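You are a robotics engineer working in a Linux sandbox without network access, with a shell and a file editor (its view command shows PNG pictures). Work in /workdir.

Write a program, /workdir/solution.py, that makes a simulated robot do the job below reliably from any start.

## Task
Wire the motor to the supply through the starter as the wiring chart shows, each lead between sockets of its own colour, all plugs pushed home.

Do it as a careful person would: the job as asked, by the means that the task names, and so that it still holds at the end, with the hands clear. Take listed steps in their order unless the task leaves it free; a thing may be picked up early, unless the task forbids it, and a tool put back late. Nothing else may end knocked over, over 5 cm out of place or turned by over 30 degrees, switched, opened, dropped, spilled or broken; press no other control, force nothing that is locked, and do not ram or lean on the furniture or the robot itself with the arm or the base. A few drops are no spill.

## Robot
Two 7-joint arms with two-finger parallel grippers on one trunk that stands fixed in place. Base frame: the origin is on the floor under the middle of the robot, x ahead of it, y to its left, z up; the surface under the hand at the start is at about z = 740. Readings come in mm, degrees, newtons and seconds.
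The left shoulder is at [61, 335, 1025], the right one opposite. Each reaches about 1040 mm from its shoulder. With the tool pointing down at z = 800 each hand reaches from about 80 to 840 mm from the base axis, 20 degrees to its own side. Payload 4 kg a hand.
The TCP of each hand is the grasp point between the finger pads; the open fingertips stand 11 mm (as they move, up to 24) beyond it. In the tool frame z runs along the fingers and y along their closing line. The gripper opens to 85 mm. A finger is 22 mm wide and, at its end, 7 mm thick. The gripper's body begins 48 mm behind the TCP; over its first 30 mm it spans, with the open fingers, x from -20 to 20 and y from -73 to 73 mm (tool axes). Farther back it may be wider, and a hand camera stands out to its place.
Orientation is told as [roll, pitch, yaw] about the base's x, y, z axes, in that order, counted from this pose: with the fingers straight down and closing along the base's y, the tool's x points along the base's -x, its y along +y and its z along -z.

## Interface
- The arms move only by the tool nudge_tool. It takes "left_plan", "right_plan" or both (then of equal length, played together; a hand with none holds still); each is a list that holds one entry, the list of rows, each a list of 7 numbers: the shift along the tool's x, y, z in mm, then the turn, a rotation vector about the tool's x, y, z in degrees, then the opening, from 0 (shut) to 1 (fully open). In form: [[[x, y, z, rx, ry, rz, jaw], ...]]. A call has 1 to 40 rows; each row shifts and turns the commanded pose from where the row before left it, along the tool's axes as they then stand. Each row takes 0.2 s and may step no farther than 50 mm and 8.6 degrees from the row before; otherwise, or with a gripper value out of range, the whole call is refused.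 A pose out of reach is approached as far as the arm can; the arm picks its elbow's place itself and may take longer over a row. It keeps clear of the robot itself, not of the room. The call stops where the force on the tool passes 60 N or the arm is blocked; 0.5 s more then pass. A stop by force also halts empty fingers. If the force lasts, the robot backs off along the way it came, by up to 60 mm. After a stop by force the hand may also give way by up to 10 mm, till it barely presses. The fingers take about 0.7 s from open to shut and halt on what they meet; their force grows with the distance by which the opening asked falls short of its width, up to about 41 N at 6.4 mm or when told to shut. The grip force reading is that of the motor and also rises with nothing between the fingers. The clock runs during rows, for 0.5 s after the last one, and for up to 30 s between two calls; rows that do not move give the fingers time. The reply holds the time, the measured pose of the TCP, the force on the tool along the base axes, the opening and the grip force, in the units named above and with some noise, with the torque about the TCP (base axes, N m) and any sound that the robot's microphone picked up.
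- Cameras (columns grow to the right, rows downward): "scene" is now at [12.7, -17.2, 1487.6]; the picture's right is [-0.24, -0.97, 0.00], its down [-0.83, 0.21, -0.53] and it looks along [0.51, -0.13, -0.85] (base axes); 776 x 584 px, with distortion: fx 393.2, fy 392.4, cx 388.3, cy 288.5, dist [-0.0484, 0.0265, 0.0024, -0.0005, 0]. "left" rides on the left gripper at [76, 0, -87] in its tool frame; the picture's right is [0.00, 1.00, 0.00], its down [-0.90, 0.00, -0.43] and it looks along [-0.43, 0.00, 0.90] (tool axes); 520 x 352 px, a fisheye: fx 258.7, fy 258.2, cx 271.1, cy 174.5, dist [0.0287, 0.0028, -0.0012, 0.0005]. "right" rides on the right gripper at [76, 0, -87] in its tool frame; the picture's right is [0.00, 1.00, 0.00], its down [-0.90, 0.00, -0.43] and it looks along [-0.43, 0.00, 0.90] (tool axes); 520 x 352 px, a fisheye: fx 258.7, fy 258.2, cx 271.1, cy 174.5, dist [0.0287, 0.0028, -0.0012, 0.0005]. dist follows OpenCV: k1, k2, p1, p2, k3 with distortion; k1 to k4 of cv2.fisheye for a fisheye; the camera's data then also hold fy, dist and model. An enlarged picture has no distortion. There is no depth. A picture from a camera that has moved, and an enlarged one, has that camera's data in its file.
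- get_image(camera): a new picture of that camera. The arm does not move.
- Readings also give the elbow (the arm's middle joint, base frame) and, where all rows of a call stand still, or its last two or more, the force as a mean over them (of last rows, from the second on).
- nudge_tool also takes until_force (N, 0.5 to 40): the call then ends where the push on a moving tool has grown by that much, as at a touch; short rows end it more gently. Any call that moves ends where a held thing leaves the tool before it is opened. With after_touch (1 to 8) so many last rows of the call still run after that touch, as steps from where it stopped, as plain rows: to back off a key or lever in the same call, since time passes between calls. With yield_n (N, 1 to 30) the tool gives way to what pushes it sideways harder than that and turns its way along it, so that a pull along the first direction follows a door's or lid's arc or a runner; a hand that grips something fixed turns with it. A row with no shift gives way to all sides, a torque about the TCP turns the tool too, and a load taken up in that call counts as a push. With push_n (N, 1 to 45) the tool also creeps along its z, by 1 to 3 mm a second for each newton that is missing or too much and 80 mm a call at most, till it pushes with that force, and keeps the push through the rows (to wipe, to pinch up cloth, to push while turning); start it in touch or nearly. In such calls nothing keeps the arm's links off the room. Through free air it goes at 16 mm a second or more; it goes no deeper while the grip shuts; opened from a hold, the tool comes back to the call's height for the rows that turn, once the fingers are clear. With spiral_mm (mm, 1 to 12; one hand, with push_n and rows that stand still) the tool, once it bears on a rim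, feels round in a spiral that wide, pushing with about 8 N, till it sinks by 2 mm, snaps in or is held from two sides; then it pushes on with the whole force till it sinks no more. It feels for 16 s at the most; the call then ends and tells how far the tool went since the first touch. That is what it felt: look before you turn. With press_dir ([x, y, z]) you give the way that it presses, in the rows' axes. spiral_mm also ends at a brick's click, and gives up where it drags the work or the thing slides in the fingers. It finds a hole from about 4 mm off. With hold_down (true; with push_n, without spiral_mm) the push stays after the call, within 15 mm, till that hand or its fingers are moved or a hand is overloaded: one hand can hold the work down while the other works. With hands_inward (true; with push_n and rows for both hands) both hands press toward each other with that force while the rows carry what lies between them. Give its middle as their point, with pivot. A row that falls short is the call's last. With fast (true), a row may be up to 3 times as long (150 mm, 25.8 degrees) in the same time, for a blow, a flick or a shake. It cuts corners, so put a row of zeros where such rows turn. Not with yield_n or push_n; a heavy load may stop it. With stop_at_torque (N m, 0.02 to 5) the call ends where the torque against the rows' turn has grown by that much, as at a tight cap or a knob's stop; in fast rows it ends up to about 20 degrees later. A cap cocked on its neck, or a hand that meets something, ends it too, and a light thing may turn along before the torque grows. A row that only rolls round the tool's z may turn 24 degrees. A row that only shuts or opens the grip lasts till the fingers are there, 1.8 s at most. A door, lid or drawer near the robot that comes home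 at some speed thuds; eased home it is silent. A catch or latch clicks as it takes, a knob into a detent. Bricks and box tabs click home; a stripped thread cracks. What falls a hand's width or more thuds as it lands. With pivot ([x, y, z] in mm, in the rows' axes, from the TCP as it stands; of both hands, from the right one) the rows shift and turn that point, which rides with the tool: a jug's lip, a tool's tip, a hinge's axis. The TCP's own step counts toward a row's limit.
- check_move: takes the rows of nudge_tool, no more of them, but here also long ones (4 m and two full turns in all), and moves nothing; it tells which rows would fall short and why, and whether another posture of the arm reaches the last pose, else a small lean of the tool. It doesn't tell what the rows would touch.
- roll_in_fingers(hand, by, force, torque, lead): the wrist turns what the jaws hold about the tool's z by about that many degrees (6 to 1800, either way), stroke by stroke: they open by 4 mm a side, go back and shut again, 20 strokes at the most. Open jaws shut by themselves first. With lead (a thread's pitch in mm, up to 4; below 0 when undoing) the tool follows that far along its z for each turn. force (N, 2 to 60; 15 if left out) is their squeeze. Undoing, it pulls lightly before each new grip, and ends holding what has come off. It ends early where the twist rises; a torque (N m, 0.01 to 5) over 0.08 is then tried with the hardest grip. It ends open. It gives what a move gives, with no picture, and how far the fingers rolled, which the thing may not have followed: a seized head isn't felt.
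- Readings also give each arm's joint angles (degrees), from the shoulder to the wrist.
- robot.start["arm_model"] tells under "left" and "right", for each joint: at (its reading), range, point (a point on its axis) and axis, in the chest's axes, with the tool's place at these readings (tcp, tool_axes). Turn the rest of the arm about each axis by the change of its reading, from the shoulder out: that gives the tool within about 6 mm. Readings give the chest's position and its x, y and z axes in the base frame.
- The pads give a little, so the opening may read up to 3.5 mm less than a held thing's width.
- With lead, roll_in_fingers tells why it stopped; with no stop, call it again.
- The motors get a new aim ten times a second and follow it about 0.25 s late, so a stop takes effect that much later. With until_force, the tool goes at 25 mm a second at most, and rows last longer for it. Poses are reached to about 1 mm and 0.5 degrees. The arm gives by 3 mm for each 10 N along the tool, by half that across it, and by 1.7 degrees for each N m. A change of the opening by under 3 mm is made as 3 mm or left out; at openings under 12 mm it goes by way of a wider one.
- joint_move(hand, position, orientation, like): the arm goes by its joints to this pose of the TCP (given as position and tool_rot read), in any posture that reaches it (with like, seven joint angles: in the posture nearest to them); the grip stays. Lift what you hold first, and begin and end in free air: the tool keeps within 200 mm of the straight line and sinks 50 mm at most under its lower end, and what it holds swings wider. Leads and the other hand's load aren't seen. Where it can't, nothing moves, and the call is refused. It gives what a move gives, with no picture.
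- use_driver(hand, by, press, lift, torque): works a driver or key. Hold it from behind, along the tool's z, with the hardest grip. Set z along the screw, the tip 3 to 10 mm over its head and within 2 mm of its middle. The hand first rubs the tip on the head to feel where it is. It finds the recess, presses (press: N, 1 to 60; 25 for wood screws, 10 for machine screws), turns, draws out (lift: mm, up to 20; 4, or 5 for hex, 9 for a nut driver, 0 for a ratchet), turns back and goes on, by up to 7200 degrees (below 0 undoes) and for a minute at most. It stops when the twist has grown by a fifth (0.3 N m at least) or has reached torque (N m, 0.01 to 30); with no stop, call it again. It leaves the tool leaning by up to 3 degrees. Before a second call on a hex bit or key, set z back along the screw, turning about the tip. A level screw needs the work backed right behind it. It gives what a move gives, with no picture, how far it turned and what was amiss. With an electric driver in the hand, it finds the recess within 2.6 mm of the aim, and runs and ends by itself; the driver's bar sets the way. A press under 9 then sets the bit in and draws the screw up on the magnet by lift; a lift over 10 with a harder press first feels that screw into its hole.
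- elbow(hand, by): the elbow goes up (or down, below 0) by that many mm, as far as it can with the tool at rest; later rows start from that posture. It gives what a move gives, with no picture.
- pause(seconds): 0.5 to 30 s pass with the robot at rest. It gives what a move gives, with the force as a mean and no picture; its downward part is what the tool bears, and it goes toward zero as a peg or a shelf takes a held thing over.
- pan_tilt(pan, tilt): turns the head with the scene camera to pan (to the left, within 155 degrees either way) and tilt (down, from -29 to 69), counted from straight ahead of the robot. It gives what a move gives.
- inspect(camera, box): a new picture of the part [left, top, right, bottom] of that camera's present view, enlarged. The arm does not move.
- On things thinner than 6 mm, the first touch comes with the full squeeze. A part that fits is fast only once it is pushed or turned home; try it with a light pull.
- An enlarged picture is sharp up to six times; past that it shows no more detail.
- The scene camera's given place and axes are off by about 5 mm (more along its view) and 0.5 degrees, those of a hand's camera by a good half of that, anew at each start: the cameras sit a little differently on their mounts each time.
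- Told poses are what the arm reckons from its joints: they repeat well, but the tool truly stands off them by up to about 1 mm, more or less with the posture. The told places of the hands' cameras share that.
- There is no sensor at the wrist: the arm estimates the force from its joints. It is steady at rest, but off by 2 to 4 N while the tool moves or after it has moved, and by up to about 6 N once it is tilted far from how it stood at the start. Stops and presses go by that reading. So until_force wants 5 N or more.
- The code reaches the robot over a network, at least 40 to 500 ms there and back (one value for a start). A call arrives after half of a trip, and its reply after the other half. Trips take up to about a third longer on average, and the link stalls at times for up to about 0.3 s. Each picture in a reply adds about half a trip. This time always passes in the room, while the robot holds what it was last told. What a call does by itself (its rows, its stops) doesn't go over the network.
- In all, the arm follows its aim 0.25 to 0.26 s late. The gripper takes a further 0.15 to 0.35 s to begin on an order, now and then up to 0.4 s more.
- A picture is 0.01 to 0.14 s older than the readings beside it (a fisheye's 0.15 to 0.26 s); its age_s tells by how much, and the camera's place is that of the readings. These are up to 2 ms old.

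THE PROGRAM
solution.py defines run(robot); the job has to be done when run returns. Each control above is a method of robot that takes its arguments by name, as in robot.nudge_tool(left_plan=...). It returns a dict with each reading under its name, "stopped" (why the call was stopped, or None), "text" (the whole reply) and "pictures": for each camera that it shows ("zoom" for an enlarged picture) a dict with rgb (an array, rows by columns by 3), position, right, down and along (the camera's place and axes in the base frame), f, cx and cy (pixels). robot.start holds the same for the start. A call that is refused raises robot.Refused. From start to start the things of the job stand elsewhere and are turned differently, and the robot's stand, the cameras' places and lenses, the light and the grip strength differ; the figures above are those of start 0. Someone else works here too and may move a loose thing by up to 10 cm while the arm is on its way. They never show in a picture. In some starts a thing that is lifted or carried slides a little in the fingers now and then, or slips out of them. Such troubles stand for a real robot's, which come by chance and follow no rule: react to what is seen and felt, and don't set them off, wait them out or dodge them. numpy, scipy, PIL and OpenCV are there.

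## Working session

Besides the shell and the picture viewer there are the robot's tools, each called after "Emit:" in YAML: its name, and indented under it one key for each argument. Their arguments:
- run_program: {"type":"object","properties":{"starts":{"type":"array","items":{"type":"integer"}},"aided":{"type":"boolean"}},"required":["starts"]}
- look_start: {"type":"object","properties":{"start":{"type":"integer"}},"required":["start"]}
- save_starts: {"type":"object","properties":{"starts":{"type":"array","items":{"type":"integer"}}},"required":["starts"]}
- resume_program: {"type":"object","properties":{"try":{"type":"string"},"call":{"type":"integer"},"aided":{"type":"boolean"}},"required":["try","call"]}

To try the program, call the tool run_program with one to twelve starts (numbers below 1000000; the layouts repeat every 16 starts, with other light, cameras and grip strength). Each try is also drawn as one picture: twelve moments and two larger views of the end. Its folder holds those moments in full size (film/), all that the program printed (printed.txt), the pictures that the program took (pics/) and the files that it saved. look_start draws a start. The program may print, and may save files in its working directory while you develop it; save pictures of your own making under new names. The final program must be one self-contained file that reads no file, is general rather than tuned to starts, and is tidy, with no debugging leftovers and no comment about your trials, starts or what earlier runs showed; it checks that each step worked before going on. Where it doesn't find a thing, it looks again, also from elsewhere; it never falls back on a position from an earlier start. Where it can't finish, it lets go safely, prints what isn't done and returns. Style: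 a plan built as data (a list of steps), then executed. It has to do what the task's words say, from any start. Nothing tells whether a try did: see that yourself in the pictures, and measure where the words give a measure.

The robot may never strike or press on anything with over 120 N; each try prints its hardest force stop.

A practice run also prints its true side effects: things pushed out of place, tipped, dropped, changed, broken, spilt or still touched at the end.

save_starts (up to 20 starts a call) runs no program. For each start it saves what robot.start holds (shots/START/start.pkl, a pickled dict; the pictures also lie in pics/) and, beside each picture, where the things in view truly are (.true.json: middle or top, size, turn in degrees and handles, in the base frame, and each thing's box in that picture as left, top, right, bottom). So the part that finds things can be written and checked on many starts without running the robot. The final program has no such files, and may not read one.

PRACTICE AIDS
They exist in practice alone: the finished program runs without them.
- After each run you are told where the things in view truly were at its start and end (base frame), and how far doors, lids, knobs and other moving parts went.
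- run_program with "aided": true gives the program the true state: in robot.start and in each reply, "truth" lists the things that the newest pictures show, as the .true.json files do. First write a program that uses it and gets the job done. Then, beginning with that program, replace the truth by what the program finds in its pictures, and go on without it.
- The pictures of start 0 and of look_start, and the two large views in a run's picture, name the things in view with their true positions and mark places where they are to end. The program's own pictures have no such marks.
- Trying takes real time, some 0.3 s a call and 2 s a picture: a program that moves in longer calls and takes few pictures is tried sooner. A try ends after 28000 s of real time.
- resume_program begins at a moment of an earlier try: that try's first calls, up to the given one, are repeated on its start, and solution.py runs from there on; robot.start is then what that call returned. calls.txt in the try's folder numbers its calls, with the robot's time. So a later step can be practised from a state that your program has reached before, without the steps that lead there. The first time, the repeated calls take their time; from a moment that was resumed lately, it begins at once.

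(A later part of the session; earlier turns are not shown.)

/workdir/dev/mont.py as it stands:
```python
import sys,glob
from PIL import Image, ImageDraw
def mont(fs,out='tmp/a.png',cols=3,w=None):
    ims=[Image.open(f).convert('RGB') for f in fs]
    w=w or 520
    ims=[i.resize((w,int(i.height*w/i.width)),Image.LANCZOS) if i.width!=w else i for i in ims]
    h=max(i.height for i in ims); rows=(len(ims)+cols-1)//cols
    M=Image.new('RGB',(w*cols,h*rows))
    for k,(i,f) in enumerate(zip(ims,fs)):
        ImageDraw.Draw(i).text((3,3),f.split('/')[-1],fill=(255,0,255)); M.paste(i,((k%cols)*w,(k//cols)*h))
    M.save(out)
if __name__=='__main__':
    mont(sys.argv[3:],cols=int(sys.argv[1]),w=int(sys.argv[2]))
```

```bash
cd /workdir && cat src/p2.py; cat dev/log.py; cat dev/build.sh
```

```text
# ------------------------------------------------------------------ plugs

@dataclass
class Plug:
    """A plug that lies on the table."""
    colour: str
    middle: np.ndarray
    yaw: float
    likeness: float

    def at(self, along):
        return self.middle + along * heading(self.yaw)

    @property
    def doubt(self):
        """What a poor likeness adds to the cost of going for it."""
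        return 150 * max(0, 0.85 - self.likeness)


def plug_probes():
    """Points that tell a plug: (along, across, weight), with weights above 0 inside it."""
    probes = []
    for stations, offsets, weight in (
            ((6, 0, -6, -12, -18, -23), (-4.8, 0, 4.8), 0.5), ((15, 19, 23), (-2, 2), 0.3),
            ((-31, -38, -44), (0,), 0.2), ((3, -4, -11, -18), (-9.5, 9.5), -0.3),
            ((19, 23), (-6.5, 6.5), -0.15), ((-36, -42), (-4.8, 4.8), -0.15), ((33, 37), (-1.5, 1.5), -0.25)):
        share = weight / len(stations) / len(offsets)
        probes += [(along, across, share) for along in stations for across in offsets]
    return np.array(probes).T


PROBES = plug_probes()


def likeness(view, tint, poses):
    """How much a tint looks like a lying plug (1 at best) at each of the poses (x, y, yaw)."""
    along, across, weights = PROBES
    scores = []
    for part in np.array_split(poses, len(poses) // 8000 + 1):
        middles, axes = np.c_[part[:, :2], np.full(len(part), PLUG_RADIUS)], heading(part[:, 2])
        sides = unit(np.cross(axes, middles - view.position))
        points = middles[:, None] + along[:, None] * axes[:, None] + across[:, None] * sides[:, None]
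        scores.append(view.sample(tint, points) @ weights)
    return np.concatenate(scores)


def match_plug(view, tint, colour, poses):
    """The best plug at or near the given poses, either way round."""
    best, matches = poses[likeness(view, tint, poses).argmax()], []
    for pose in (best, best + [*(-16 * heading(best[2])[:2]), 180]):
        for step in (1.2, 0.4):
            poses = pose + step * grid(range(-3, 4), range(-3, 4), range(-6, 7, 2)).reshape(-1, 3)
            scores = likeness(view, tint, poses)
            pose = np.average(poses, axis=0, weights=np.exp((scores - scores.max()) * 200))
        matches.append(Plug(colour, np.array([*pose[:2], PLUG_RADIUS]), wrap(pose[2]), float(scores.max())))
    return max(matches, key=lambda plug: plug.likeness)


def outline(view, points, shape):
    """A mask of the convex solid with these corners."""
    mask = np.zeros(shape[:2], np.uint8)
    hull = cv2.convexHull(np.round(view.project(points).reshape(-1, 2) * 16).astype(np.int32))
    return cv2.fillConvexPoly(mask, hull, 1, shift=4) > 0


def plug_pieces(middle, axis, margin=0.0):
    """The rims of each piece of a plug."""
    side = unit(np.cross(axis, Z + 0.01 * Y))
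    circle = heading(np.arange(0, 360, 15))[:, :2] @ [side, np.cross(axis, side)]
    return [np.concatenate([middle + along * axis + (radius + margin) * circle for along, radius in rims])
            for rims in PLUG_SHAPE]


BOXES = ((-1, 135, -640, 28, 100), (60, 400, -720, -480, 190))  # (x, x, y, y, top): the boxes, the motor
MAP_X, MAP_Y = np.arange(260, -400, -1.0), np.arange(360, -1000, -1.0)


class Survey:
    """A map of the table at a millimetre a pixel, with the loose plugs on it."""

    def __init__(self, views, edges=None):
        points = grid(MAP_X, MAP_Y, [0])[:, :, 0]
        total, weights = 1e-3, 1e-3
        for view in views:
            weight = cv2.distanceTransform(np.uint8(view.shows(points, 2)), cv2.DIST_L1, 3).clip(0, 500) ** 2
            patch = view.sample(view.rgb, points).astype(np.float32)
            front = (weight > 0) & (points[..., 0] > -260) & (points[..., 0] < -40) & (abs(points[..., 1] + 320) < 560)
            total, weights = total + weight[..., None] * patch / white_of(patch[front]), weights + weight
        self.rgb = total / weights[..., None]
        x, y, height = views[0].position
        self.view = View({'rgb': self.rgb, 'position': (x, y, height), 'right': -Y, 'down': -X, 'along': -Z,
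                          'f': height, 'cx': MAP_Y[0] - y, 'cy': MAP_X[0] - x})
        self.points, self.seen = points, weights > 0.5
        self.near, self.right, self.left = self.edges = edges or self.find_edges()
        self.table = (points[..., 0] > self.near) & (points[..., 1] > self.right) & (points[..., 1] < self.left)
        self.hidden = np.zeros_like(self.table)
        for x0, x1, y0, y1, top in BOXES:
            self.hidden |= outline(self.view, grid([x0, x1], [y0, y1], [0, top]), self.rgb.shape)
        self.hidden |= (points[..., 0] > 100) & (points[..., 1] < 60) & (points[..., 1] > -720)
        self.tints = tints(evened(self.rgb, 31))
        self.filled = {name for name in SOCKETS if self.has_plug(name)}
        for tint in self.tints.values():
            tint[self.hidden | (points[..., 1] > self.left)] = 0
        self.tints['black'][~self.table] = 0
        self.plugs = [plug for colour in COLOURS for plug in self.find_plugs(colour)]
        self.taken = sum(self.tints.values()) > 0.5
        self.busy = np.float32(self.taken | self.hidden | ~self.table)
        for plug in self.plugs:
            self.busy[outline(self.view, plug_pieces(plug.middle, heading(plug.yaw), 6)[1], self.busy.shape)] = 2

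    def find_edges(self):
        """Where the table ends: the x of its near edge, the y of its right and left edges."""
        def drop(profile, places):
            return float(places[4:][np.argmax(np.append(abs(profile[:-7] - profile[7:]) > 0.06, True))])
        light = self.rgb.min(-1) * self.seen
        across = np.percentile(light[MAP_X < -200][:, abs(MAP_Y + 320) < 450], 70, axis=1)
        along = np.percentile(light[abs(MAP_X + 70) < 220], 88, axis=0)
        return (drop(across, MAP_X[MAP_X < -200]), drop(along[MAP_Y < -760], MAP_Y[MAP_Y < -760]),
                drop(along[MAP_Y > 100][::-1], MAP_Y[MAP_Y > 100][::-1]))

    def has_plug(self, name):
        """Whether a plug of the right colour stands out of a socket."""
        side = unit(np.cross(X, seat(name) - self.view.position))
        body = seat(name) + grid(range(-24, -9, 2), [-3, 0, 3]) @ [X, side]
        share = self.view.sample(self.tints[SOCKETS[name][1]], body).mean()
        self.shares = {**getattr(self, 'shares', {}), name: round(float(share), 2)} #dev
        return share > 0.55

    def find_plugs(self, colour):
        """The loose plugs of a colour; cables side by side can pass for one, so doubtful extras are left out."""
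        tint = self.tints[colour].copy()
        for name in self.filled:
            for piece in plug_pieces(seat(name), X, 3):
                tint[outline(self.view, piece, tint.shape)] = 0
        thick = (cv2.blur(tint, (11, 11)) > 0.62) & self.table
        places = self.view.onto(self.points[::2, ::2][thick[::2, ::2]], Z, PLUG_RADIUS)[:, :2]
        yaws = np.arange(0, 360, 7.5)
        poses = np.c_[np.repeat(places, len(yaws), 0), np.tile(yaws, len(places))]
        if not len(poses):
            return []
        scores, plugs = likeness(self.view, tint, poses), []
        while scores.max() > 0.5:
            plug = match_plug(self.view, tint, colour, poses[[scores.argmax()]])
            scores[scores.argmax()] = 0
            if plug.likeness > 0.7 and all(np.linalg.norm(plug.at(-8) - p.at(-8)) > 11 for p in plugs):
                plugs.append(plug)
            offset = (poses[:, :2] - 8 * heading(poses[:, 2])[:, :2] - plug.at(-8)[:2]) @ turn(Z, plug.yaw)[:2, :2]
            scores[(abs(offset) < (30, 9)).all(1)] = 0
        plugs.sort(key=lambda p: -p.likeness)
        return [plug for rank, plug in enumerate(plugs) if rank < self.due(colour) or plug.likeness > 0.85]

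    def due(self, colour):
        """How many plugs of a colour the empty sockets call for."""
        return sum(SOCKETS[name][1] == colour for name in SOCKETS.keys() - self.filled)

    def loose(self, colour):
        return [plug for plug in self.plugs if plug.colour == colour]

    def others(self, plug):
        """A map of all that lies on the table but this plug."""
        taken = np.float32(self.taken)
        for piece in plug_pieces(plug.middle, heading(plug.yaw), 2):
            taken[outline(self.view, piece, taken.shape)] = 0
        return taken

    def joined(self, plug, name):
        """Whether a cable of a plug's colour is seen to run from it to a socket."""
        own = np.uint8(self.tints[plug.colour] > 0.35)
        crossings = self.taken & cv2.dilate(own, np.ones((21, 21)))
        labels = cv2.connectedComponents(cv2.dilate(own | crossings, np.ones((5, 5))))[1]
        here, there = self.view.sample(np.float32(labels), [[plug.middle, seat(name) - 40 * X]])[0]
        return here == there

    def cable(self, plug):
        """Short pieces of the cable that runs from a plug, each told as a plug that points along it."""
        place, yaw, pieces = plug.at(-36), plug.yaw, []
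        while len(pieces) < 22:
            yaws = yaw + np.arange(-21, 22, 3)
            onward = place - 3 * Z - heading(yaws)[:, None] * np.arange(4, 19, 2)[:, None]
            scores = self.view.sample(self.tints[plug.colour], onward).mean(1) - abs(yaws - yaw) / 150
            if scores.max() < 0.35:
                break
            yaw = yaws[scores.argmax()]
            place = place - 6 * heading(yaw)
            pieces.append(Plug(plug.colour, place, yaw, 1))
        return pieces

    def crowding(self, middle, yaw, length, width):
        """The share of an oblong, of this half length and half width, that is not bare table."""
        oblong = grid(np.arange(-length, length, 2), np.arange(-width, width, 2), [0])[:, :, 0]
        return float(self.view.sample(self.busy, middle * [1, 1, 0] + oblong @ turn(Z, yaw).T).mean())


def fit_plug(view, tint, ignore, middle, axis, pitch_spread):
    """The middle and axis of a plug near the given ones, and the share of it that is not of its colour.

    The plug may have slid along its axis or tipped, but not left it: one view cannot tell that apart.
    """
    DUMP(view, tint, ignore, middle, axis, pitch_spread) #dev
    up = np.cross(axis, Y)
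    cable = middle + grid([-24, -60], [-2.8, 2.8]) @ [axis, Y]
    valid = np.float32(~ignore & ~outline(view, cable, tint.shape))
    gain = valid * (1 - 2 * tint)
    spread = np.array([4, 1.5, pitch_spread, 1])  # along, across, pitch, yaw

    def placed(x):
        along, across, pitch, yaw = np.clip(x, -4, 4) * spread
        return middle + along * axis + across * Y, turn(up, yaw) @ turn(Y, pitch) @ axis

    def drawn(x):
        image = np.zeros(tint.shape, np.uint8)
        for piece in plug_pieces(*placed(x)):
            hull = cv2.convexHull(np.round(view.project(piece) * 16).astype(np.int32))
            cv2.fillConvexPoly(image, hull, 255, cv2.LINE_AA, shift=4)
        return np.float32(image) / 255

    def misfit(x):
        return float((drawn(x) * gain).sum()) + 25 * np.log1p(x ** 2).sum()

    x = min(grid(np.arange(-3, 2.1, 0.5), [0], range(-4, 5), [0]).reshape(-1, 4), key=misfit)
    for size in (0.5, 0.2):
        x = minimize(misfit, x, method='Nelder-Mead', options={
            'initial_simplex': np.r_[[x], x + size * np.eye(4)], 'xatol': 0.01, 'fatol': 0.5, 'maxfev': 300}).x
    image = drawn(x) * valid
    NOTE('  fit', x * spread) #dev
    DRAWN(view.rgb, image, ignore) #dev
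    return *placed(x), float(1 - (image * tint).sum() / max(image.sum(), 1))


import time as _time, pickle as _pickle
np.set_printoptions(precision=1, suppress=True, linewidth=250)
_log = open('log.txt', 'w'); _n = [0]
def NOTE(*what):
    print(*[round(float(w), 2) if isinstance(w, (float, np.floating)) else w for w in what], file=_log, flush=True)
def LOG(arm, *what):
    r = arm.reply
    NOTE('  t%.1f' % r['time'], arm.side[0], *[w for w in what if w is not None], arm.tool.origin, arm.attitude, 'rot', Rotation.from_matrix(arm.tool.axes @ arm.aim.axes.T).as_rotvec(degrees=True), 'e', arm.tool.origin - arm.aim.origin, 'F', arm.force, 'w', arm.reading('width'), arm.reading('grip_force'), 'j', arm.reading('joint angles').round().astype(int), *[l for l in r['text'].split('\n') if not l.startswith(('left_','right_','time','chest','head','left joints','right joints'))])
def SAVE(name, im):
    _n[0] += 1; cv2.imwrite('%03d_%s.jpg' % (_n[0], name), im[..., ::-1]); NOTE('saved', _n[0], name)
def SHOW(sv, scale=.6):
    im=(sv.rgb*200).clip(0,255).astype(np.uint8)
    for p in sv.plugs:
        a,b=[tuple(int(v) for v in sv.view.project(p.at(k))) for k in (30,55)]
        cv2.arrowedLine(im,a,b,(255,0,255),2,tipLength=.3)
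    SAVE('map', cv2.resize(im,None,fx=scale,fy=scale,interpolation=cv2.INTER_AREA))
    NOTE('survey', {k: v for k, v in sv.shares.items() if v > .2}, len(sv.plugs), '; '.join('%s %d %d %d %.2f' % (p.colour[:3], *p.middle[:2], p.yaw, p.likeness) for p in sv.plugs))
def DRAWN(rgb, image, ignore):
    im = rgb.copy(); im[ignore] = im[ignore] * .6 + 60
    cs, _ = cv2.findContours(np.uint8(image > .5), cv2.RETR_LIST, cv2.CHAIN_APPROX_NONE)
    cv2.drawContours(im, cs, -1, (255, 0, 255), 1); SAVE('held', im)
def SNAP(w, name='snap', truth=None):
    v = View(w.overview, w.bench, w.head_fix)
    r = w.robot.inspect(camera='scene', box=v.box(grid([-345, 100], [330, -930], [0, 120])))
    SAVE(name, r['pictures']['zoom']['rgb'])
def TRUTH(w, colour):
    r = w.robot.get_image(camera='scene')
    return [(w.bench.inward(t['centre']), t['yaw'] + 90, t.get('tilt')) for t in r.get('truth') or [] if t['name'] == colour + ' plug']
def DUMP(view, *rest):
    _pickle.dump((view.__dict__, np.float16(rest[0]), *rest[1:]), open('fit%03d.pkl' % (_n[0] + 1), 'wb'))
_run = run
def run(robot):
    if 'left' not in (robot.start.get('pictures') or {}):
        pics = {s: robot.get_image(camera=s)['pictures'][s] for s in SIDES}
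        st = robot.pause(seconds=0.5); st['pictures'] = pics; robot.start = st
    _run(robot)
#!/bin/bash
cd /workdir; cat src/p*.py dev/log.py $1 > solution.py; python3 -m py_compile solution.py
```

```bash
cd /workdir && grep -n -i 'CONNECT\|TROUBLE\|force\|blocked' runs/044_start208/log.txt | sed 's/ rot \[[^]]*\] e \[[^]]*\]//; s/ j \[[^]]*\]//' | cut -c1-260 | head -80
```

```text
21:CONNECT ('2', 'U') ['2', 'U']
41:CONNECT ('2', 'U') ['2', 'U']
55:  t120.4 r go 8 stopped in row 7 (right hand): the force on the tool changed by as much as was asked; the commanded pose now lies on the row's line, as far along as the tool got [  32.4 -707.2   43.9] [-21.2  15.    0. ] F [ 0.6 -4.3 -2.1] w 13.7 35.8 stopp
61:CONNECT ('2', 'U') ['2', 'U']
102:CONNECT ('2', 'U') ['2']
141:CONNECT ('2', 'U') []
142:CONNECT ('4', 'V') ['4', 'V']
179:CONNECT ('4', 'V') ['4']
216:CONNECT ('4', 'V') []
217:CONNECT ('6', 'W') ['6', 'W']
237:CONNECT ('6', 'W') ['6', 'W']
274:CONNECT ('6', 'W') ['W']
312:CONNECT ('6', 'W') []
313:CONNECT ('L1', '1') ['L1', '1']
333:CONNECT ('L1', '1') ['L1', '1']
370:CONNECT ('L1', '1') ['L1']
408:CONNECT ('L1', '1') []
409:CONNECT ('L3', '5') ['L3', '5']
415:TROUBLE there is no room for the fingers at the red plug
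421:CONNECT ('L3', '5') ['L3', '5']
427:TROUBLE there is no room for the fingers at the red plug
433:CONNECT ('L3', '5') ['L3', '5']
453:CONNECT ('L3', '5') ['L3', '5']
461:TROUBLE something is in the way of the fingers
467:CONNECT ('L3', '5') ['L3', '5']
505:CONNECT ('L3', '5') ['L3']
522:TROUBLE the red plug has slid in the fingers
525:  t766.4 l go 5 stopped in row 5 (left hand): the force on the tool passed its limit at 60 N (the readings are from after the stop); the commanded pose is now the measured one [-141.   -65.9   98.9] [ 0. 15.  0.] F [12.8 -4.2 -7.4] w 13.7 36.1 stops so far
526:  t768.3 l go 18 stopped in row 6 (left hand): the force on the tool changed by as much as was asked; the commanded pose now lies on the row's line, as far along as the tool got [-147.2  -66.4   82.2] [ 0.  14.8  0. ] F [ 8.9 -2.7 -5.1] w 13.7 35.7 stops s
528:  t773.2 l go 4 stopped in row 4 (left hand): the force on the tool passed its limit at 70 N (the readings are from after the stop); the commanded pose is now the measured one [-125.6  -59.8  137. ] [ 0.  14.8  0. ] F [ 4.3  0.7 -2.3] w 26.5 0.1 stops so f
532:CONNECT ('L3', '5') ['L3']
549:TROUBLE the red plug has slid in the fingers
553:  t803.8 l go 16 stopped in row 6 (left hand): the force on the tool changed by as much as was asked; the commanded pose now lies on the row's line, as far along as the tool got [-156.9  -67.2   85.3] [ 0. 12.  0.] F [19.4 -1.5 -5.8] w 13.1 35.7 stops so f
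555:  t809.0 l go 4 stopped in row 4 (left hand): the force on the tool passed its limit at 70 N (the readings are from after the stop); the commanded pose is now the measured one [-131.4  -62.3  132.2] [ 0. 12.  0.] F [11.  -1.5 -8.8] w 25.9 0.4 stops so far:
559:CONNECT ('L3', '5') ['L3']
596:CONNECT ('L3', '5') ['L3']
630:  t910.1 l rest stopped (left hand): the force on the tool passed its limit at 70 N (the readings are from after the stop); the commanded pose is now the measured one [-33.9  -6.2 170.7] [20. 20.  0.] F [-0.1  1.4  0.4] w 23.9 0.0 stops so far: 4, the hard
633:CONNECT ('L3', '5') []
634:CONNECT ('N', 'A2') ['N', 'A2']
675:CONNECT ('N', 'A2') ['A2']
714:CONNECT ('N', 'A2') []
715:CONNECT ('L2', '3') ['L2', '3']
754:CONNECT ('L2', '3') ['L2']
791:  t1112.8 l rest stopped (left hand): the force on the tool passed its limit at 82 N (the readings are from after the stop); the commanded pose is now the measured one [-39.9  20.  161. ] [20. 20.  0.] F [ 1.9  1.2 10.2] w 24.5 0.1 stops so far: 5, the har
794:CONNECT ('L2', '3') []
795:CONNECT ('C', 'A1') ['C', 'A1']
843:CONNECT ('C', 'A1') ['A1']
881:CONNECT ('C', 'A1') []
882:CONNECT ('2', 'U') []
883:CONNECT ('4', 'V') []
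884:CONNECT ('6', 'W') []
885:CONNECT ('L1', '1') []
886:CONNECT ('L3', '5') []
887:CONNECT ('N', 'A2') []
888:CONNECT ('L2', '3') []
889:CONNECT ('C', 'A1') []
```

View /workdir/runs/044_start208/film.png

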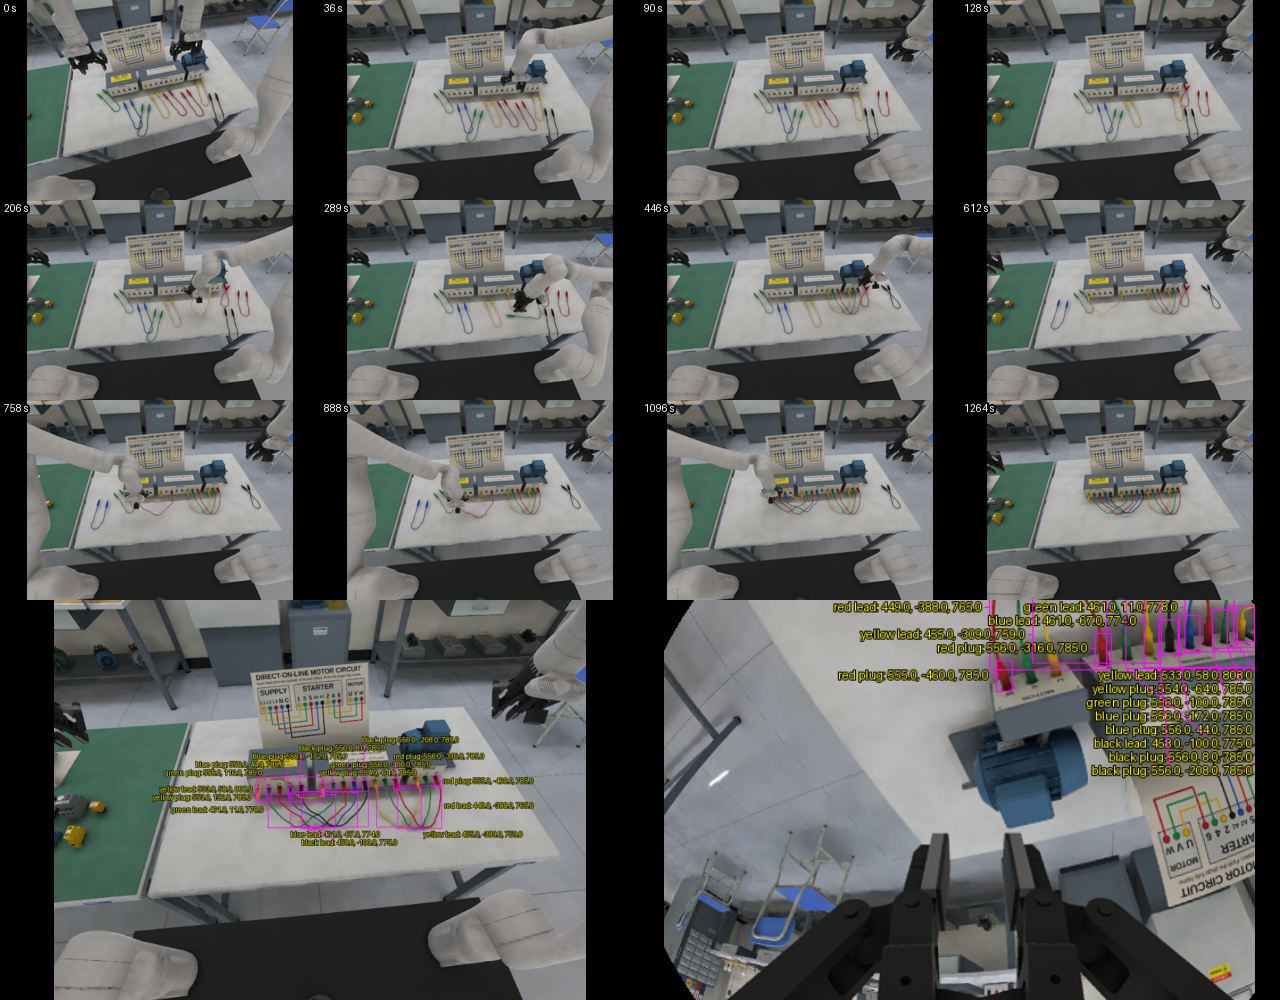

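```bash
cd /workdir && sed -n '500,635p' runs/044_start208/log.txt | sed 's/ rot \[[^]]*\] e \[[^]]*\]//; s/ j \[[^]]*\]//' | cut -c1-330
```

```text
saved 35 held
  gap 5 [-0.6 -0.5  0. ] 0.02
  t741.4 l rest [-83.7 327.9 379.7] [20. 20.  0.] F [ 0.5 -0.4 -0.9] w 23.9 0.1
saved 36 map
survey {'L1': 1.0, '1': 1.0, '5': 1.0, '2': 1.0, '4': 1.0, '6': 1.0, 'U': 1.0, 'V': 1.0, 'W': 1.0} 7 red -141 -69 70 1.00; gre 31 103 36 0.99; gre 57 65 36 0.98; blu -19 212 -3 1.00; blu -35 153 -3 1.00; bla 18 -836 19 1.00; bla 18 -875 -12 1.00
CONNECT ('L3', '5') ['L3']
  doubt [-141.9  -69.1    7. ] 47.6 False True
  doubt [-141.9  -69.1    7. ] 47.6 False True
  check left 9 every row is in reach
chosen 14.25 ['L3']
pick left red [-141.9  -69.1    7. ] 70.78 -17.0 0.0 15 14.25 
  t747.1 l go 14 [-150.9  -89.3  115.2] [70.8 15.   0. ] F [ 1.1  0.4 -0.4] w 23.9 0.0
  seen [-0.4 -0.7  0. ] 0.02 0.89
  t749.2 l go 1 [-149.3  -91.2   79.6] [70.8 15.   0. ] F [0.5 0.9 0.4] w 23.9 0.0
  t752.3 l go 12 [-149.2  -90.9   26.2] [70.8 15.   0. ] F [-0.1  2.6  4.5] w 23.9 0.0
  t753.6 l grip [-149.   -91.4   26.5] [70.8 15.   0. ] F [1.2 0.3 3.5] w 13.7 35.7
  t754.9 l go 3 [-149.3  -90.4   75.1] [70.8 15.   0. ] F [ 2.4 -0.3 -1.9] w 13.7 35.5
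  t758.0 l go 12 [-87.1 -73.  114.6] [ 0. 15.  0.] F [-0.3 -1.4 -1.6] w 13.7 35.9
  t760.1 l go 6 [-88.1 -72.9  64.5] [ 0. 15.  0.] F [ 0.6 -0.   1. ] w 13.7 35.9
  fit [-6.3  2.6 15.6  4. ]
saved 37 held
  sight L3 0.06 [0.  0.6 0.9]
TROUBLE the red plug has slid in the fingers
  t762.2 l go 1 [-87.8 -72.9  64.8] [ 0. 15.  0.] F [ 0.5 -0.   1.1] w 13.7 35.7
  t763.5 l go 3 [-87.6 -72.7 110.1] [ 0. 15.  0.] F [ 1.5 -0.  -2.3] w 13.7 35.3
  t766.4 l go 5 stopped in row 5 (left hand): the force on the tool passed its limit at 60 N (the readings are from after the stop); the commanded pose is now the measured one [-141.   -65.9   98.9] [ 0. 15.  0.] F [12.8 -4.2 -7.4] w 13.7 36.1 stops so far: 1, the hardest at 60 N stopped in row 5 (left hand): the force on the to
  t768.3 l go 18 stopped in row 6 (left hand): the force on the tool changed by as much as was asked; the commanded pose now lies on the row's line, as far along as the tool got [-147.2  -66.4   82.2] [ 0.  14.8  0. ] F [ 8.9 -2.7 -5.1] w 13.7 35.7 stops so far: 1, the hardest at 60 N stopped in row 6 (left hand): the force on t
  t770.9 l grip [-144.3  -66.4   82.1] [ 0.  14.8  0. ] F [ 3.4  2.1 -1.8] w 25.9 0.1 stops so far: 1, the hardest at 60 N
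  t773.2 l go 4 stopped in row 4 (left hand): the force on the tool passed its limit at 70 N (the readings are from after the stop); the commanded pose is now the measured one [-125.6  -59.8  137. ] [ 0.  14.8  0. ] F [ 4.3  0.7 -2.3] w 26.5 0.1 stops so far: 2, the hardest at 70 N stopped in row 4 (left hand): the force on the 
  t777.6 l rest [-84.  328.3 380.8] [20. 20.  0.] F [ 0.2 -0.8 -0.1] w 25.9 0.1 stops so far: 2, the hardest at 70 N
saved 38 map
survey {'L1': 1.0, '1': 1.0, '5': 1.0, '2': 1.0, '4': 1.0, '6': 1.0, 'U': 1.0, 'V': 1.0, 'W': 1.0} 7 red -115 -70 44 1.00; gre 31 103 36 0.99; gre 57 65 35 0.98; blu -19 212 -3 1.00; blu -35 153 -3 1.00; bla 18 -875 -12 1.00; bla 17 -836 20 0.99
CONNECT ('L3', '5') ['L3']
  doubt [-115.6  -70.1    7. ] 73.64 False True
  doubt [-115.6  -70.1    7. ] 73.64 False True
  check left 9 every row is in reach
chosen 0.25 ['L3']
pick left red [-115.6  -70.1    7. ] 44.09 -11.0 0.0 15 0.25 
  t784.1 l go 13 [-126.2  -82.6  115.3] [44.1 15.   0. ] F [-0.8  0.5 -1. ] w 25.2 0.2 stops so far: 2, the hardest at 70 N
  seen [0.5 1.1 0. ] -0.21 1.0
  t786.3 l go 1 [-127.2  -79.6   79.7] [43.9 15.   0. ] F [ 1.   0.5 -0.6] w 25.2 0.0 stops so far: 2, the hardest at 70 N
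  t789.4 l go 12 [-126.8  -80.2   26. ] [43.9 15.   0. ] F [-0.2  0.1  3.8] w 25.2 0.1 stops so far: 2, the hardest at 70 N
  t791.3 l grip [-127.2  -79.8   26.2] [43.9 15.   0. ] F [-1.6  0.8  3.2] w 13.1 36.0 stops so far: 2, the hardest at 70 N
  t792.6 l go 3 [-126.8  -79.8   75.4] [43.9 15.   0. ] F [ 1.  -0.5 -1.3] w 13.1 35.6 stops so far: 2, the hardest at 70 N
  t794.9 l go 8 [-81.3 -71.2 114.4] [ 0. 15.  0.] F [ 0.2  2.1 -1. ] w 13.1 36.1 stops so far: 2, the hardest at 70 N
  t796.8 l go 6 [-81.6 -72.3  64.2] [ 0. 15.  0.] F [ 0.2 -0.7  0.2] w 13.1 35.8 stops so far: 2, the hardest at 70 N
  fit [-7.4  0.2 16.3  0.1]
saved 39 held
  sight L3 0.07 [0.  0.3 0.4]
TROUBLE the red plug has slid in the fingers
  t799.0 l go 1 [-81.4 -72.   64.6] [ 0. 15.  0.] F [-0.4  1.   0.7] w 13.1 36.2 stops so far: 2, the hardest at 70 N
  t800.3 l go 3 [-82.  -71.  110.2] [ 0. 15.  0.] F [ 0.3 -0.3 -2.3] w 13.1 35.6 stops so far: 2, the hardest at 70 N
  t802.0 l go 5 [-159.4  -67.4  101.1] [ 0. 12.  0.] F [ 50.6  -0.8 -22.6] w 13.1 35.9 stops so far: 2, the hardest at 70 N
  t803.8 l go 16 stopped in row 6 (left hand): the force on the tool changed by as much as was asked; the commanded pose now lies on the row's line, as far along as the tool got [-156.9  -67.2   85.3] [ 0. 12.  0.] F [19.4 -1.5 -5.8] w 13.1 35.7 stops so far: 2, the hardest at 70 N stopped in row 6 (left hand): the force on the 
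  t806.4 l grip [-151.1  -66.    85.2] [ 0. 12.  0.] F [ 3.8  1.9 -2. ] w 25.6 0.1 stops so far: 2, the hardest at 70 N
  t809.0 l go 4 stopped in row 4 (left hand): the force on the tool passed its limit at 70 N (the readings are from after the stop); the commanded pose is now the measured one [-131.4  -62.3  132.2] [ 0. 12.  0.] F [11.  -1.5 -8.8] w 25.9 0.4 stops so far: 3, the hardest at 70 N stopped in row 4 (left hand): the force on the too
  t813.4 l rest [-83.8 328.3 380.3] [20. 20.  0.] F [ 1.1  0.6 -1.2] w 25.9 0.1 stops so far: 3, the hardest at 70 N
saved 40 map
survey {'L1': 1.0, '1': 1.0, '5': 1.0, '2': 1.0, '4': 1.0, '6': 1.0, 'U': 1.0, 'V': 1.0, 'W': 1.0} 7 red -127 -58 49 1.00; gre 31 103 36 0.99; gre 57 65 35 0.98; blu -19 212 -3 1.00; blu -35 153 -3 1.00; bla 18 -875 -12 1.00; bla 18 -836 19 1.00
CONNECT ('L3', '5') ['L3']
  check left 13 every row is in reach
chosen 3.2 ['5', array([-196.4, -120.3,    0. ])]
  t816.8 l grip [-83.7 328.1 380.1] [20. 20.  0.] F [ 1.4  0.5 -1. ] w 23.2 0.0 stops so far: 3, the hardest at 70 N
  t821.1 l go 18 [ -24.8 -288.8  154.2] [ 0. 15.  0.] F [0.6 0.3 0.2] w 23.2 0.1 stops so far: 3, the hardest at 70 N
  t822.0 l go 1 [ -24.9 -289.4  119. ] [ 0. 15.  0.] F [0.8 0.9 0. ] w 23.2 0.1 stops so far: 3, the hardest at 70 N
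  t825.1 l go 12 [ -24.9 -289.    63.9] [ 0. 15.  0.] F [1.4 1.1 1.8] w 23.2 0.1 stops so far: 3, the hardest at 70 N
  t826.4 l grip [ -25.1 -288.6   64.2] [ 0. 15.  0.] F [0.6 2.  1.5] w 13.1 35.5 stops so far: 3, the hardest at 70 N
  t829.3 l go 11 [ -64.7 -289.    63.9] [ 0. 15.  0.] F [ 1.8  0.4 -1. ] w 13.1 35.3 heard: pop stops so far: 3, the hardest at 70 N
  t832.9 l go 15 [-110.5 -324.1  450.5] [-52.4  35.    0. ] F [ 1.1 -0.4 -0.9] w 13.1 35.6 stops so far: 3, the hardest at 70 N
  t836.0 l go 12 [-163.2 -152.4  450. ] [-44.7  35.    0. ] F [ 1.6  0.7 -1.3] w 13.1 35.4 stops so far: 3, the hardest at 70 N
  t839.1 l go 12 [-163.1 -152.8  394.9] [-44.7  35.    0. ] F [ 2.1  0.8 -0.1] w 13.1 36.1 stops so far: 3, the hardest at 70 N
  t842.1 l go 11 [ -82.3 -289.2  113.7] [ 0. 15.  0.] F [ 0.8  0.7 -1.1] w 13.1 35.3 stops so far: 3, the hardest at 70 N
  t844.0 l go 6 [ -82.9 -289.4   63.7] [ 0. 15.  0.] F [ 0.8  0.4 -0.5] w 13.1 35.8 stops so far: 3, the hardest at 70 N
  fit [-1.3  0.2 -0.9  0. ]
saved 41 held
  sight 5 0.01 [0.  0.3 0.6]
  t846.9 l go 4 [ -46.9 -287.5   64.7] [ 0.  14.1  0. ] F [ 1.   0.2 -0.1] w 13.1 35.7 stops so far: 3, the hardest at 70 N
  t851.2 l go 18 [ -31.6 -288.1   64.8] [ 0.  14.1  0. ] F [-3.7  0.8 -3.1] w 13.1 35.8 stops so far: 3, the hardest at 70 N
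  felt [11.2 -0.2 -0.3]
  t852.3 l go 2 [ -30.8 -287.9   64.5] [ 0.  14.1  0. ] F [-6.4  1.5  0.2] w 13.1 36.2 stops so far: 3, the hardest at 70 N
  t853.3 l go 2 [ -30.3 -287.9   64.5] [ 0.  14.1  0. ] F [-8.   1.2  0.1] w 13.1 35.9 stops so far: 3, the hardest at 70 N
  t854.4 l go 2 [ -29.4 -287.9   64.7] [ 0.  14.1  0. ] F [-10.1   1.3   1.3] w 13.1 35.8 stops so far: 3, the hardest at 70 N
  t855.5 l go 2 [ -28.9 -287.7   64.8] [ 0.  14.1  0. ] F [-10.9   0.6  -0.5] w 13.1 35.9 stops so far: 3, the hardest at 70 N
  t856.6 l go 2 [ -28.7 -287.7   64.7] [ 0.  14.1  0. ] F [-11.8   0.4   0.3] w 13.1 35.8 stops so far: 3, the hardest at 70 N
  t857.7 l go 2 [ -24.7 -287.8   64.6] [ 0.  14.1  0. ] F [-10.3  -0.2   0. ] w 13.1 35.8 heard: snap stops so far: 3, the hardest at 70 N
  t858.8 l go 2 [ -24.9 -288.1   64.3] [ 0.  14.1  0. ] F [-1.7  0.6 -1.3] w 13.1 36.1 stops so far: 3, the hardest at 70 N
  pushed [18.  -0.3 -0.6]
  t860.1 l grip [ -24.9 -288.    65.6] [ 0.  14.1  0. ] F [ 0.6  1.5 -1.2] w 23.9 0.0 stops so far: 3, the hardest at 70 N
  t861.7 l go 4 [ -36.6 -287.6  108.7] [ 0.  14.1  0. ] F [ 1.5  1.2 -0.2] w 23.9 0.1 stops so far: 3, the hardest at 70 N
  t862.6 l go 1 [ -28.3 -287.7  124.1] [ 0. 10.  0.] F [ 0.9  0.8 -0.3] w 23.9 0.0 stops so far: 3, the hardest at 70 N
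  fit [0.7 0.5 0.  0.1]
saved 42 held
  gap 5 [-0.7 -0.5  0. ] 0.02
  t869.7 l rest [-83.7 328.3 379.3] [20. 20.  0.] F [ 1.8 -0.6  0. ] w 23.9 0.2 stops so far: 3, the hardest at 70 N
saved 43 map
survey {'L1': 1.0, '1': 1.0, '5': 1.0, '2': 1.0, '4': 1.0, '6': 1.0, 'U': 1.0, 'V': 1.0, 'W': 1.0} 7 red -173 -119 39 1.00; gre 31 103 36 0.99; gre 57 65 36 0.98; blu -19 212 -3 1.00; blu -35 153 -3 1.00; bla 18 -875 -11 1.00; bla 18 -836 19 1.00
CONNECT ('L3', '5') ['L3']
  doubt [-173.2 -119.5    7. ] 24.27 False True
  doubt [-173.2 -119.5    7. ] 24.27 False True
  check left 9 every row is in reach
chosen 0.25 ['L3']
pick left red [-173.2 -119.5    7. ] 39.41 -11.0 0.0 15 0.25 
  t875.8 l go 15 [-185.3 -131.5  117.2] [39.4 15.   0. ] F [ 0.5 -0.   1. ] w 23.9 0.2 stops so far: 3, the hardest at 70 N
  seen [0.5 1.  0. ] -0.05 1.0
  t877.9 l go 1 [-185.1 -128.5   79.6] [39.4 15.   0. ] F [ 0.4  1.2 -0.2] w 23.9 0.0 stops so far: 3, the hardest at 70 N
  t881.1 l go 12 [-185.  -129.    25.9] [39.4 15.   0. ] F [1.9 0.5 3. ] w 23.9 0.7 stops so far: 3, the hardest at 70 N
  t882.6 l grip [-185.2 -128.9   26.2] [39.4 15.   0. ] F [0.2 0.9 1.6] w 13.7 35.8 stops so far: 3, the hardest at 70 N
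  t884.1 l go 3 [-184.4 -128.9   74.7] [39.4 15.   0. ] F [ 1.7  0.1 -1. ] w 13.7 36.1 stops so far: 3, the hardest at 70 N
  t886.2 l go 7 [-81.2 -71.9 114.1] [ 0. 15.  0.] F [ 0.5  0.4 -0.4] w 13.7 35.6 stops so far: 3, the hardest at 70 N
  t888.1 l go 6 [-82.2 -72.4  64.3] [ 0. 15.  0.] F [ 1.2 -0.5  1.4] w 13.7 36.0 stops so far: 3, the hardest at 70 N
  fit [-1.   0.1 -0.3 -0. ]
saved 44 held
  sight L3 0.02 [0.  0.4 0.6]
  t890.9 l go 4 [-43.8 -72.2  64.3] [ 0.  14.7  0. ] F [-0.3  0.4 -1. ] w 13.7 35.7 stops so far: 3, the hardest at 70 N
  t895.1 l go 18 [-29.8 -72.2  64.7] [ 0.  14.7  0. ] F [-3.3  1.4 -0.8] w 13.7 35.6 stops so far: 3, the hardest at 70 N
  felt [10.3 -0.4 -0.5]
  t896.2 l go 2 [-28.6 -72.1  64.9] [ 0.  14.7  0. ] F [-5.6  0.8  0.1] w 13.7 35.4 stops so far: 3, the hardest at 70 N
  t897.3 l go 2 [-27.9 -71.9  65.1] [ 0.  14.7  0. ] F [-7.5  0.4 -1.6] w 13.7 35.7 stops so far: 3, the hardest at 70 N
  t898.4 l go 2 [-27.4 -71.9  65. ] [ 0.  14.7  0. ] F [-9.5  0.7 -1. ] w 13.7 36.0 stops so far: 3, the hardest at 70 N
  t899.5 l go 2 [-26.4 -72.1  65.2] [ 0.  14.7  0. ] F [-12.2   1.7   0.3] w 13.7 35.9 stops so far: 3, the hardest at 70 N
  t900.5 l go 2 [-24.2 -71.9  65.2] [ 0.  14.7  0. ] F [-10.9   0.4  -0.2] w 13.7 35.9 stops so far: 3, the hardest at 70 N
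  t901.6 l go 2 [-22.6 -72.   65.3] [ 0.  14.7  0. ] F [-11.4   0.2  -1. ] w 13.7 35.8 heard: snap stops so far: 3, the hardest at 70 N
  t902.9 l go 3 [-22.8 -72.2  64.9] [ 0.  14.7  0. ] F [ 0.3 -0.3 -3.3] w 13.7 35.7 stops so far: 3, the hardest at 70 N
  pushed [17.3 -0.5 -0.3]
  t904.2 l grip [-22.5 -72.1  65.9] [ 0.  14.7  0. ] F [ 0.   0.5 -1. ] w 23.9 0.0 stops so far: 3, the hardest at 70 N
  t905.7 l go 4 [-33.6 -72.1 109.2] [ 0.  14.7  0. ] F [ 0.4  1.1 -1.6] w 23.9 0.0 stops so far: 3, the hardest at 70 N
  t906.7 l go 2 [-28.2 -72.5 124.1] [ 0. 10.  0.] F [ 0.7 -0.  -2. ] w 23.9 0.1 stops so far: 3, the hardest at 70 N
  fit [ 0.3  0.4 -0.   0.1]
saved 45 held
  gap L3 [-0.3 -0.4  0. ] 0.02
  t910.1 l rest stopped (left hand): the force on the tool passed its limit at 70 N (the readings are from after the stop); the commanded pose is now the measured one [-33.9  -6.2 170.7] [20. 20.  0.] F [-0.1  1.4  0.4] w 23.9 0.0 stops so far: 4, the hardest at 70 N stopped (left hand): the force on the tool passed its limit at
saved 46 map
survey {'L1': 1.0, 'L3': 1.0, '1': 1.0, '5': 1.0, '2': 1.0, '4': 1.0, '6': 1.0, 'U': 1.0, 'V': 1.0, 'W': 1.0} 6 gre 31 103 36 0.99; gre 50 60 35 0.89; blu -19 212 -3 1.00; blu -35 153 -3 1.00; bla 18 -875 -12 1.00; bla 18 -836 19 0.99
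CONNECT ('L3', '5') []
CONNECT ('N', 'A2') ['N', 'A2']
  check left 12 every row is in reach
```

```bash
cd /workdir && python3 dev/mont.py 2 800 runs/044_start208/{033_map,036_map,038_map,040_map,043_map,046_map}.jpg
```

```text
(no output)
```

View /workdir/tmp/a.png

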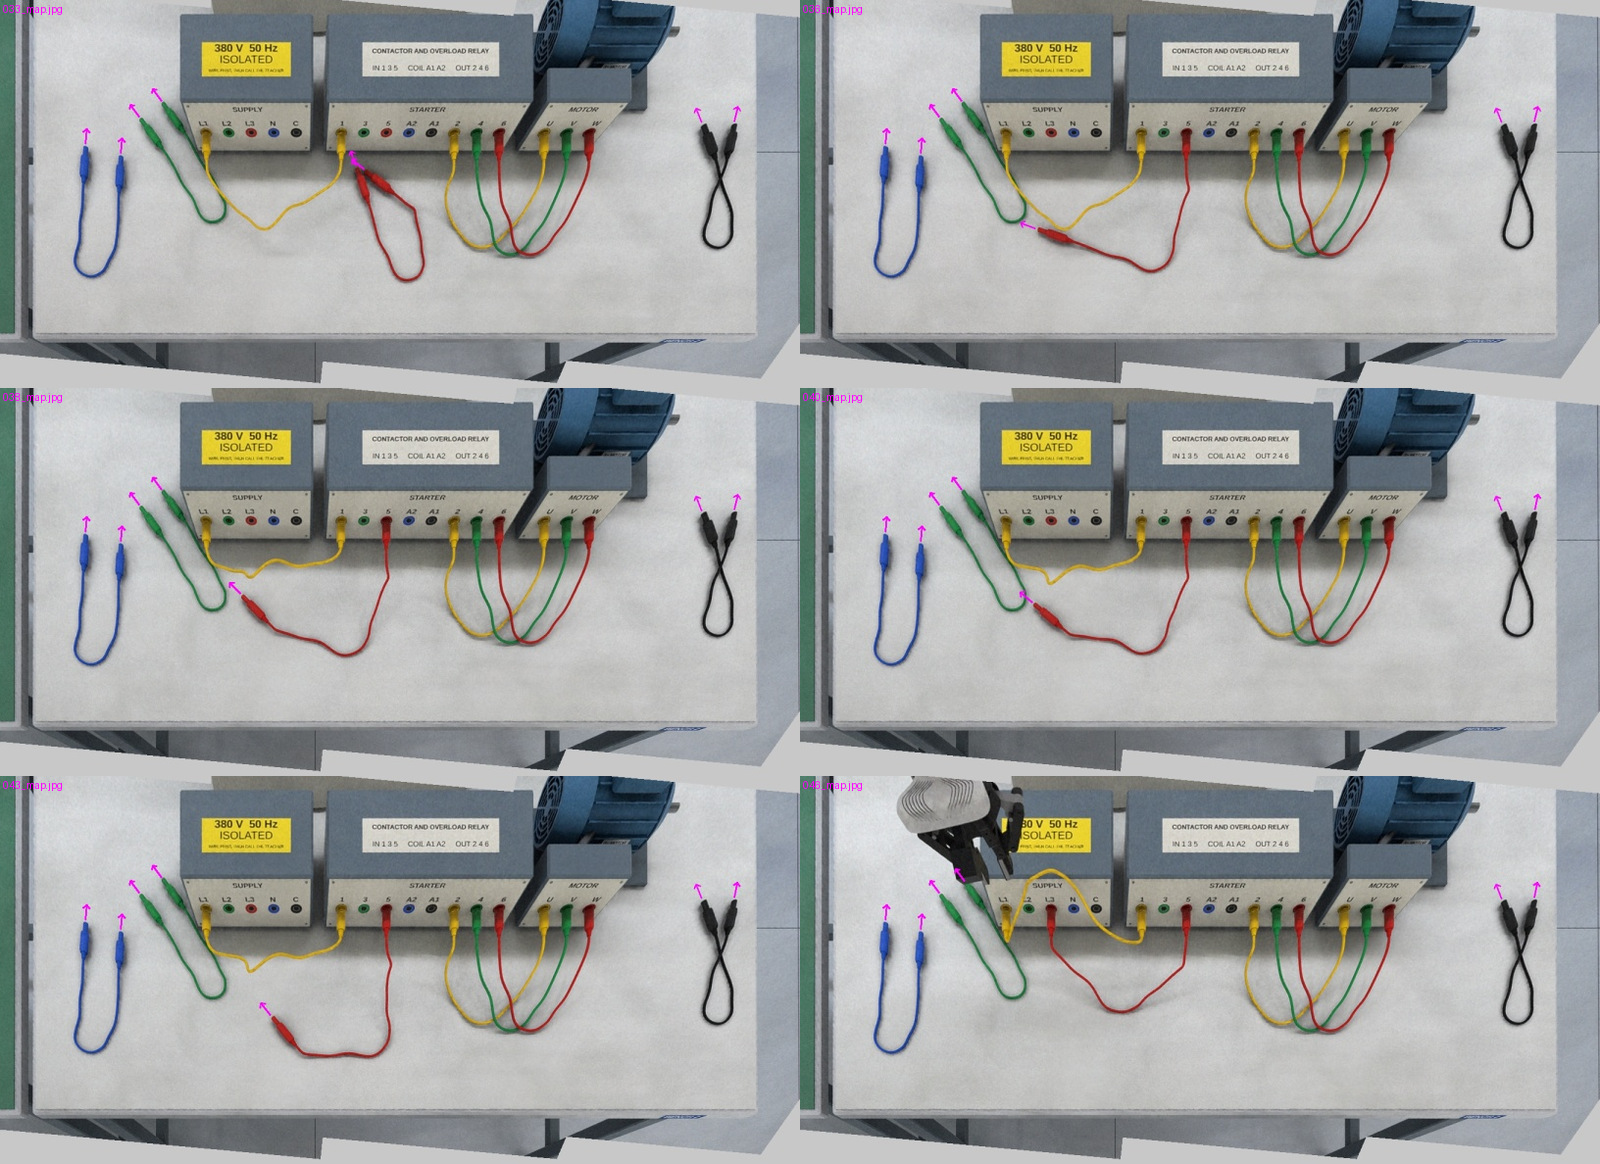

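```bash
cd /workdir && ls runs/044_start208/film runs/044_start208/pics | head -30; grep -n 'inspect' runs/044_start208/calls.txt | awk '{print}' | sed -n '100,160p' | cut -c1-140
```

```text
runs/044_start208/film:
00_0s.png
01_36s.png
02_90s.png
03_128s.png
04_206s.png
05_289s.png
06_446s.png
07_612s.png
08_758s.png
09_888s.png
10_1096s.png
11_1264s.png

runs/044_start208/pics:
000_left.json
000_left.png
000_right.json
000_right.png
000_scene.json
000_scene.png
005_scene.json
005_scene.png
006_zoom.json
006_zoom.png
007_zoom.json
007_zoom.png
008_zoom.json
008_zoom.png
012_left.json
494:494 813.8 s inspect
495:495 814.1 s inspect
509:509 845.1 s inspect
523:523 863.7 s inspect
525:525 869.8 s inspect
526:526 870.1 s inspect
527:527 870.4 s inspect
531:531 876.9 s inspect
539:539 889.1 s inspect
553:553 907.8 s inspect
555:555 910.3 s inspect
556:556 910.6 s inspect
557:557 910.9 s inspect
561:561 915.9 s inspect
572:572 940.6 s inspect
589:589 962.5 s inspect
591:591 967.7 s inspect
592:592 967.9 s inspect
593:593 968.2 s inspect
597:597 974.4 s inspect
605:605 988.5 s inspect
621:621 1009.0 s inspect
623:623 1013.2 s inspect
624:624 1013.5 s inspect
625:625 1013.8 s inspect
629:629 1019.3 s inspect
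640:640 1043.2 s inspect
655:655 1063.0 s inspect
657:657 1069.0 s inspect
658:658 1069.2 s inspect
659:659 1069.5 s inspect
663:663 1075.7 s inspect
671:671 1089.2 s inspect
688:688 1110.7 s inspect
690:690 1113.0 s inspect
691:691 1113.3 s inspect
692:692 1113.6 s inspect
705:705 1121.5 s inspect
716:716 1146.5 s inspect
731:731 1165.9 s inspect
733:733 1170.4 s inspect
734:734 1170.7 s inspect
735:735 1171.0 s inspect
739:739 1177.5 s inspect
747:747 1190.9 s inspect
761:761 1209.1 s inspect
763:763 1213.2 s inspect
764:764 1213.4 s inspect
765:765 1213.7 s inspect
771:771 1221.2 s inspect
774:774 1223.3 s inspect
777:777 1225.7 s inspect
780:780 1228.1 s inspect
784:784 1238.6 s inspect
787:787 1240.9 s inspect
790:790 1243.2 s inspect
793:793 1245.4 s inspect
796:796 1247.6 s inspect
799:799 1249.9 s inspect
802:802 1252.0 s inspect
805:805 1254.1 s inspect
```

```bash
cd /workdir && python3 dev/mont.py 2 700 runs/044_start208/{037,039,044,045}_held.jpg
```

```text
(no output)
```

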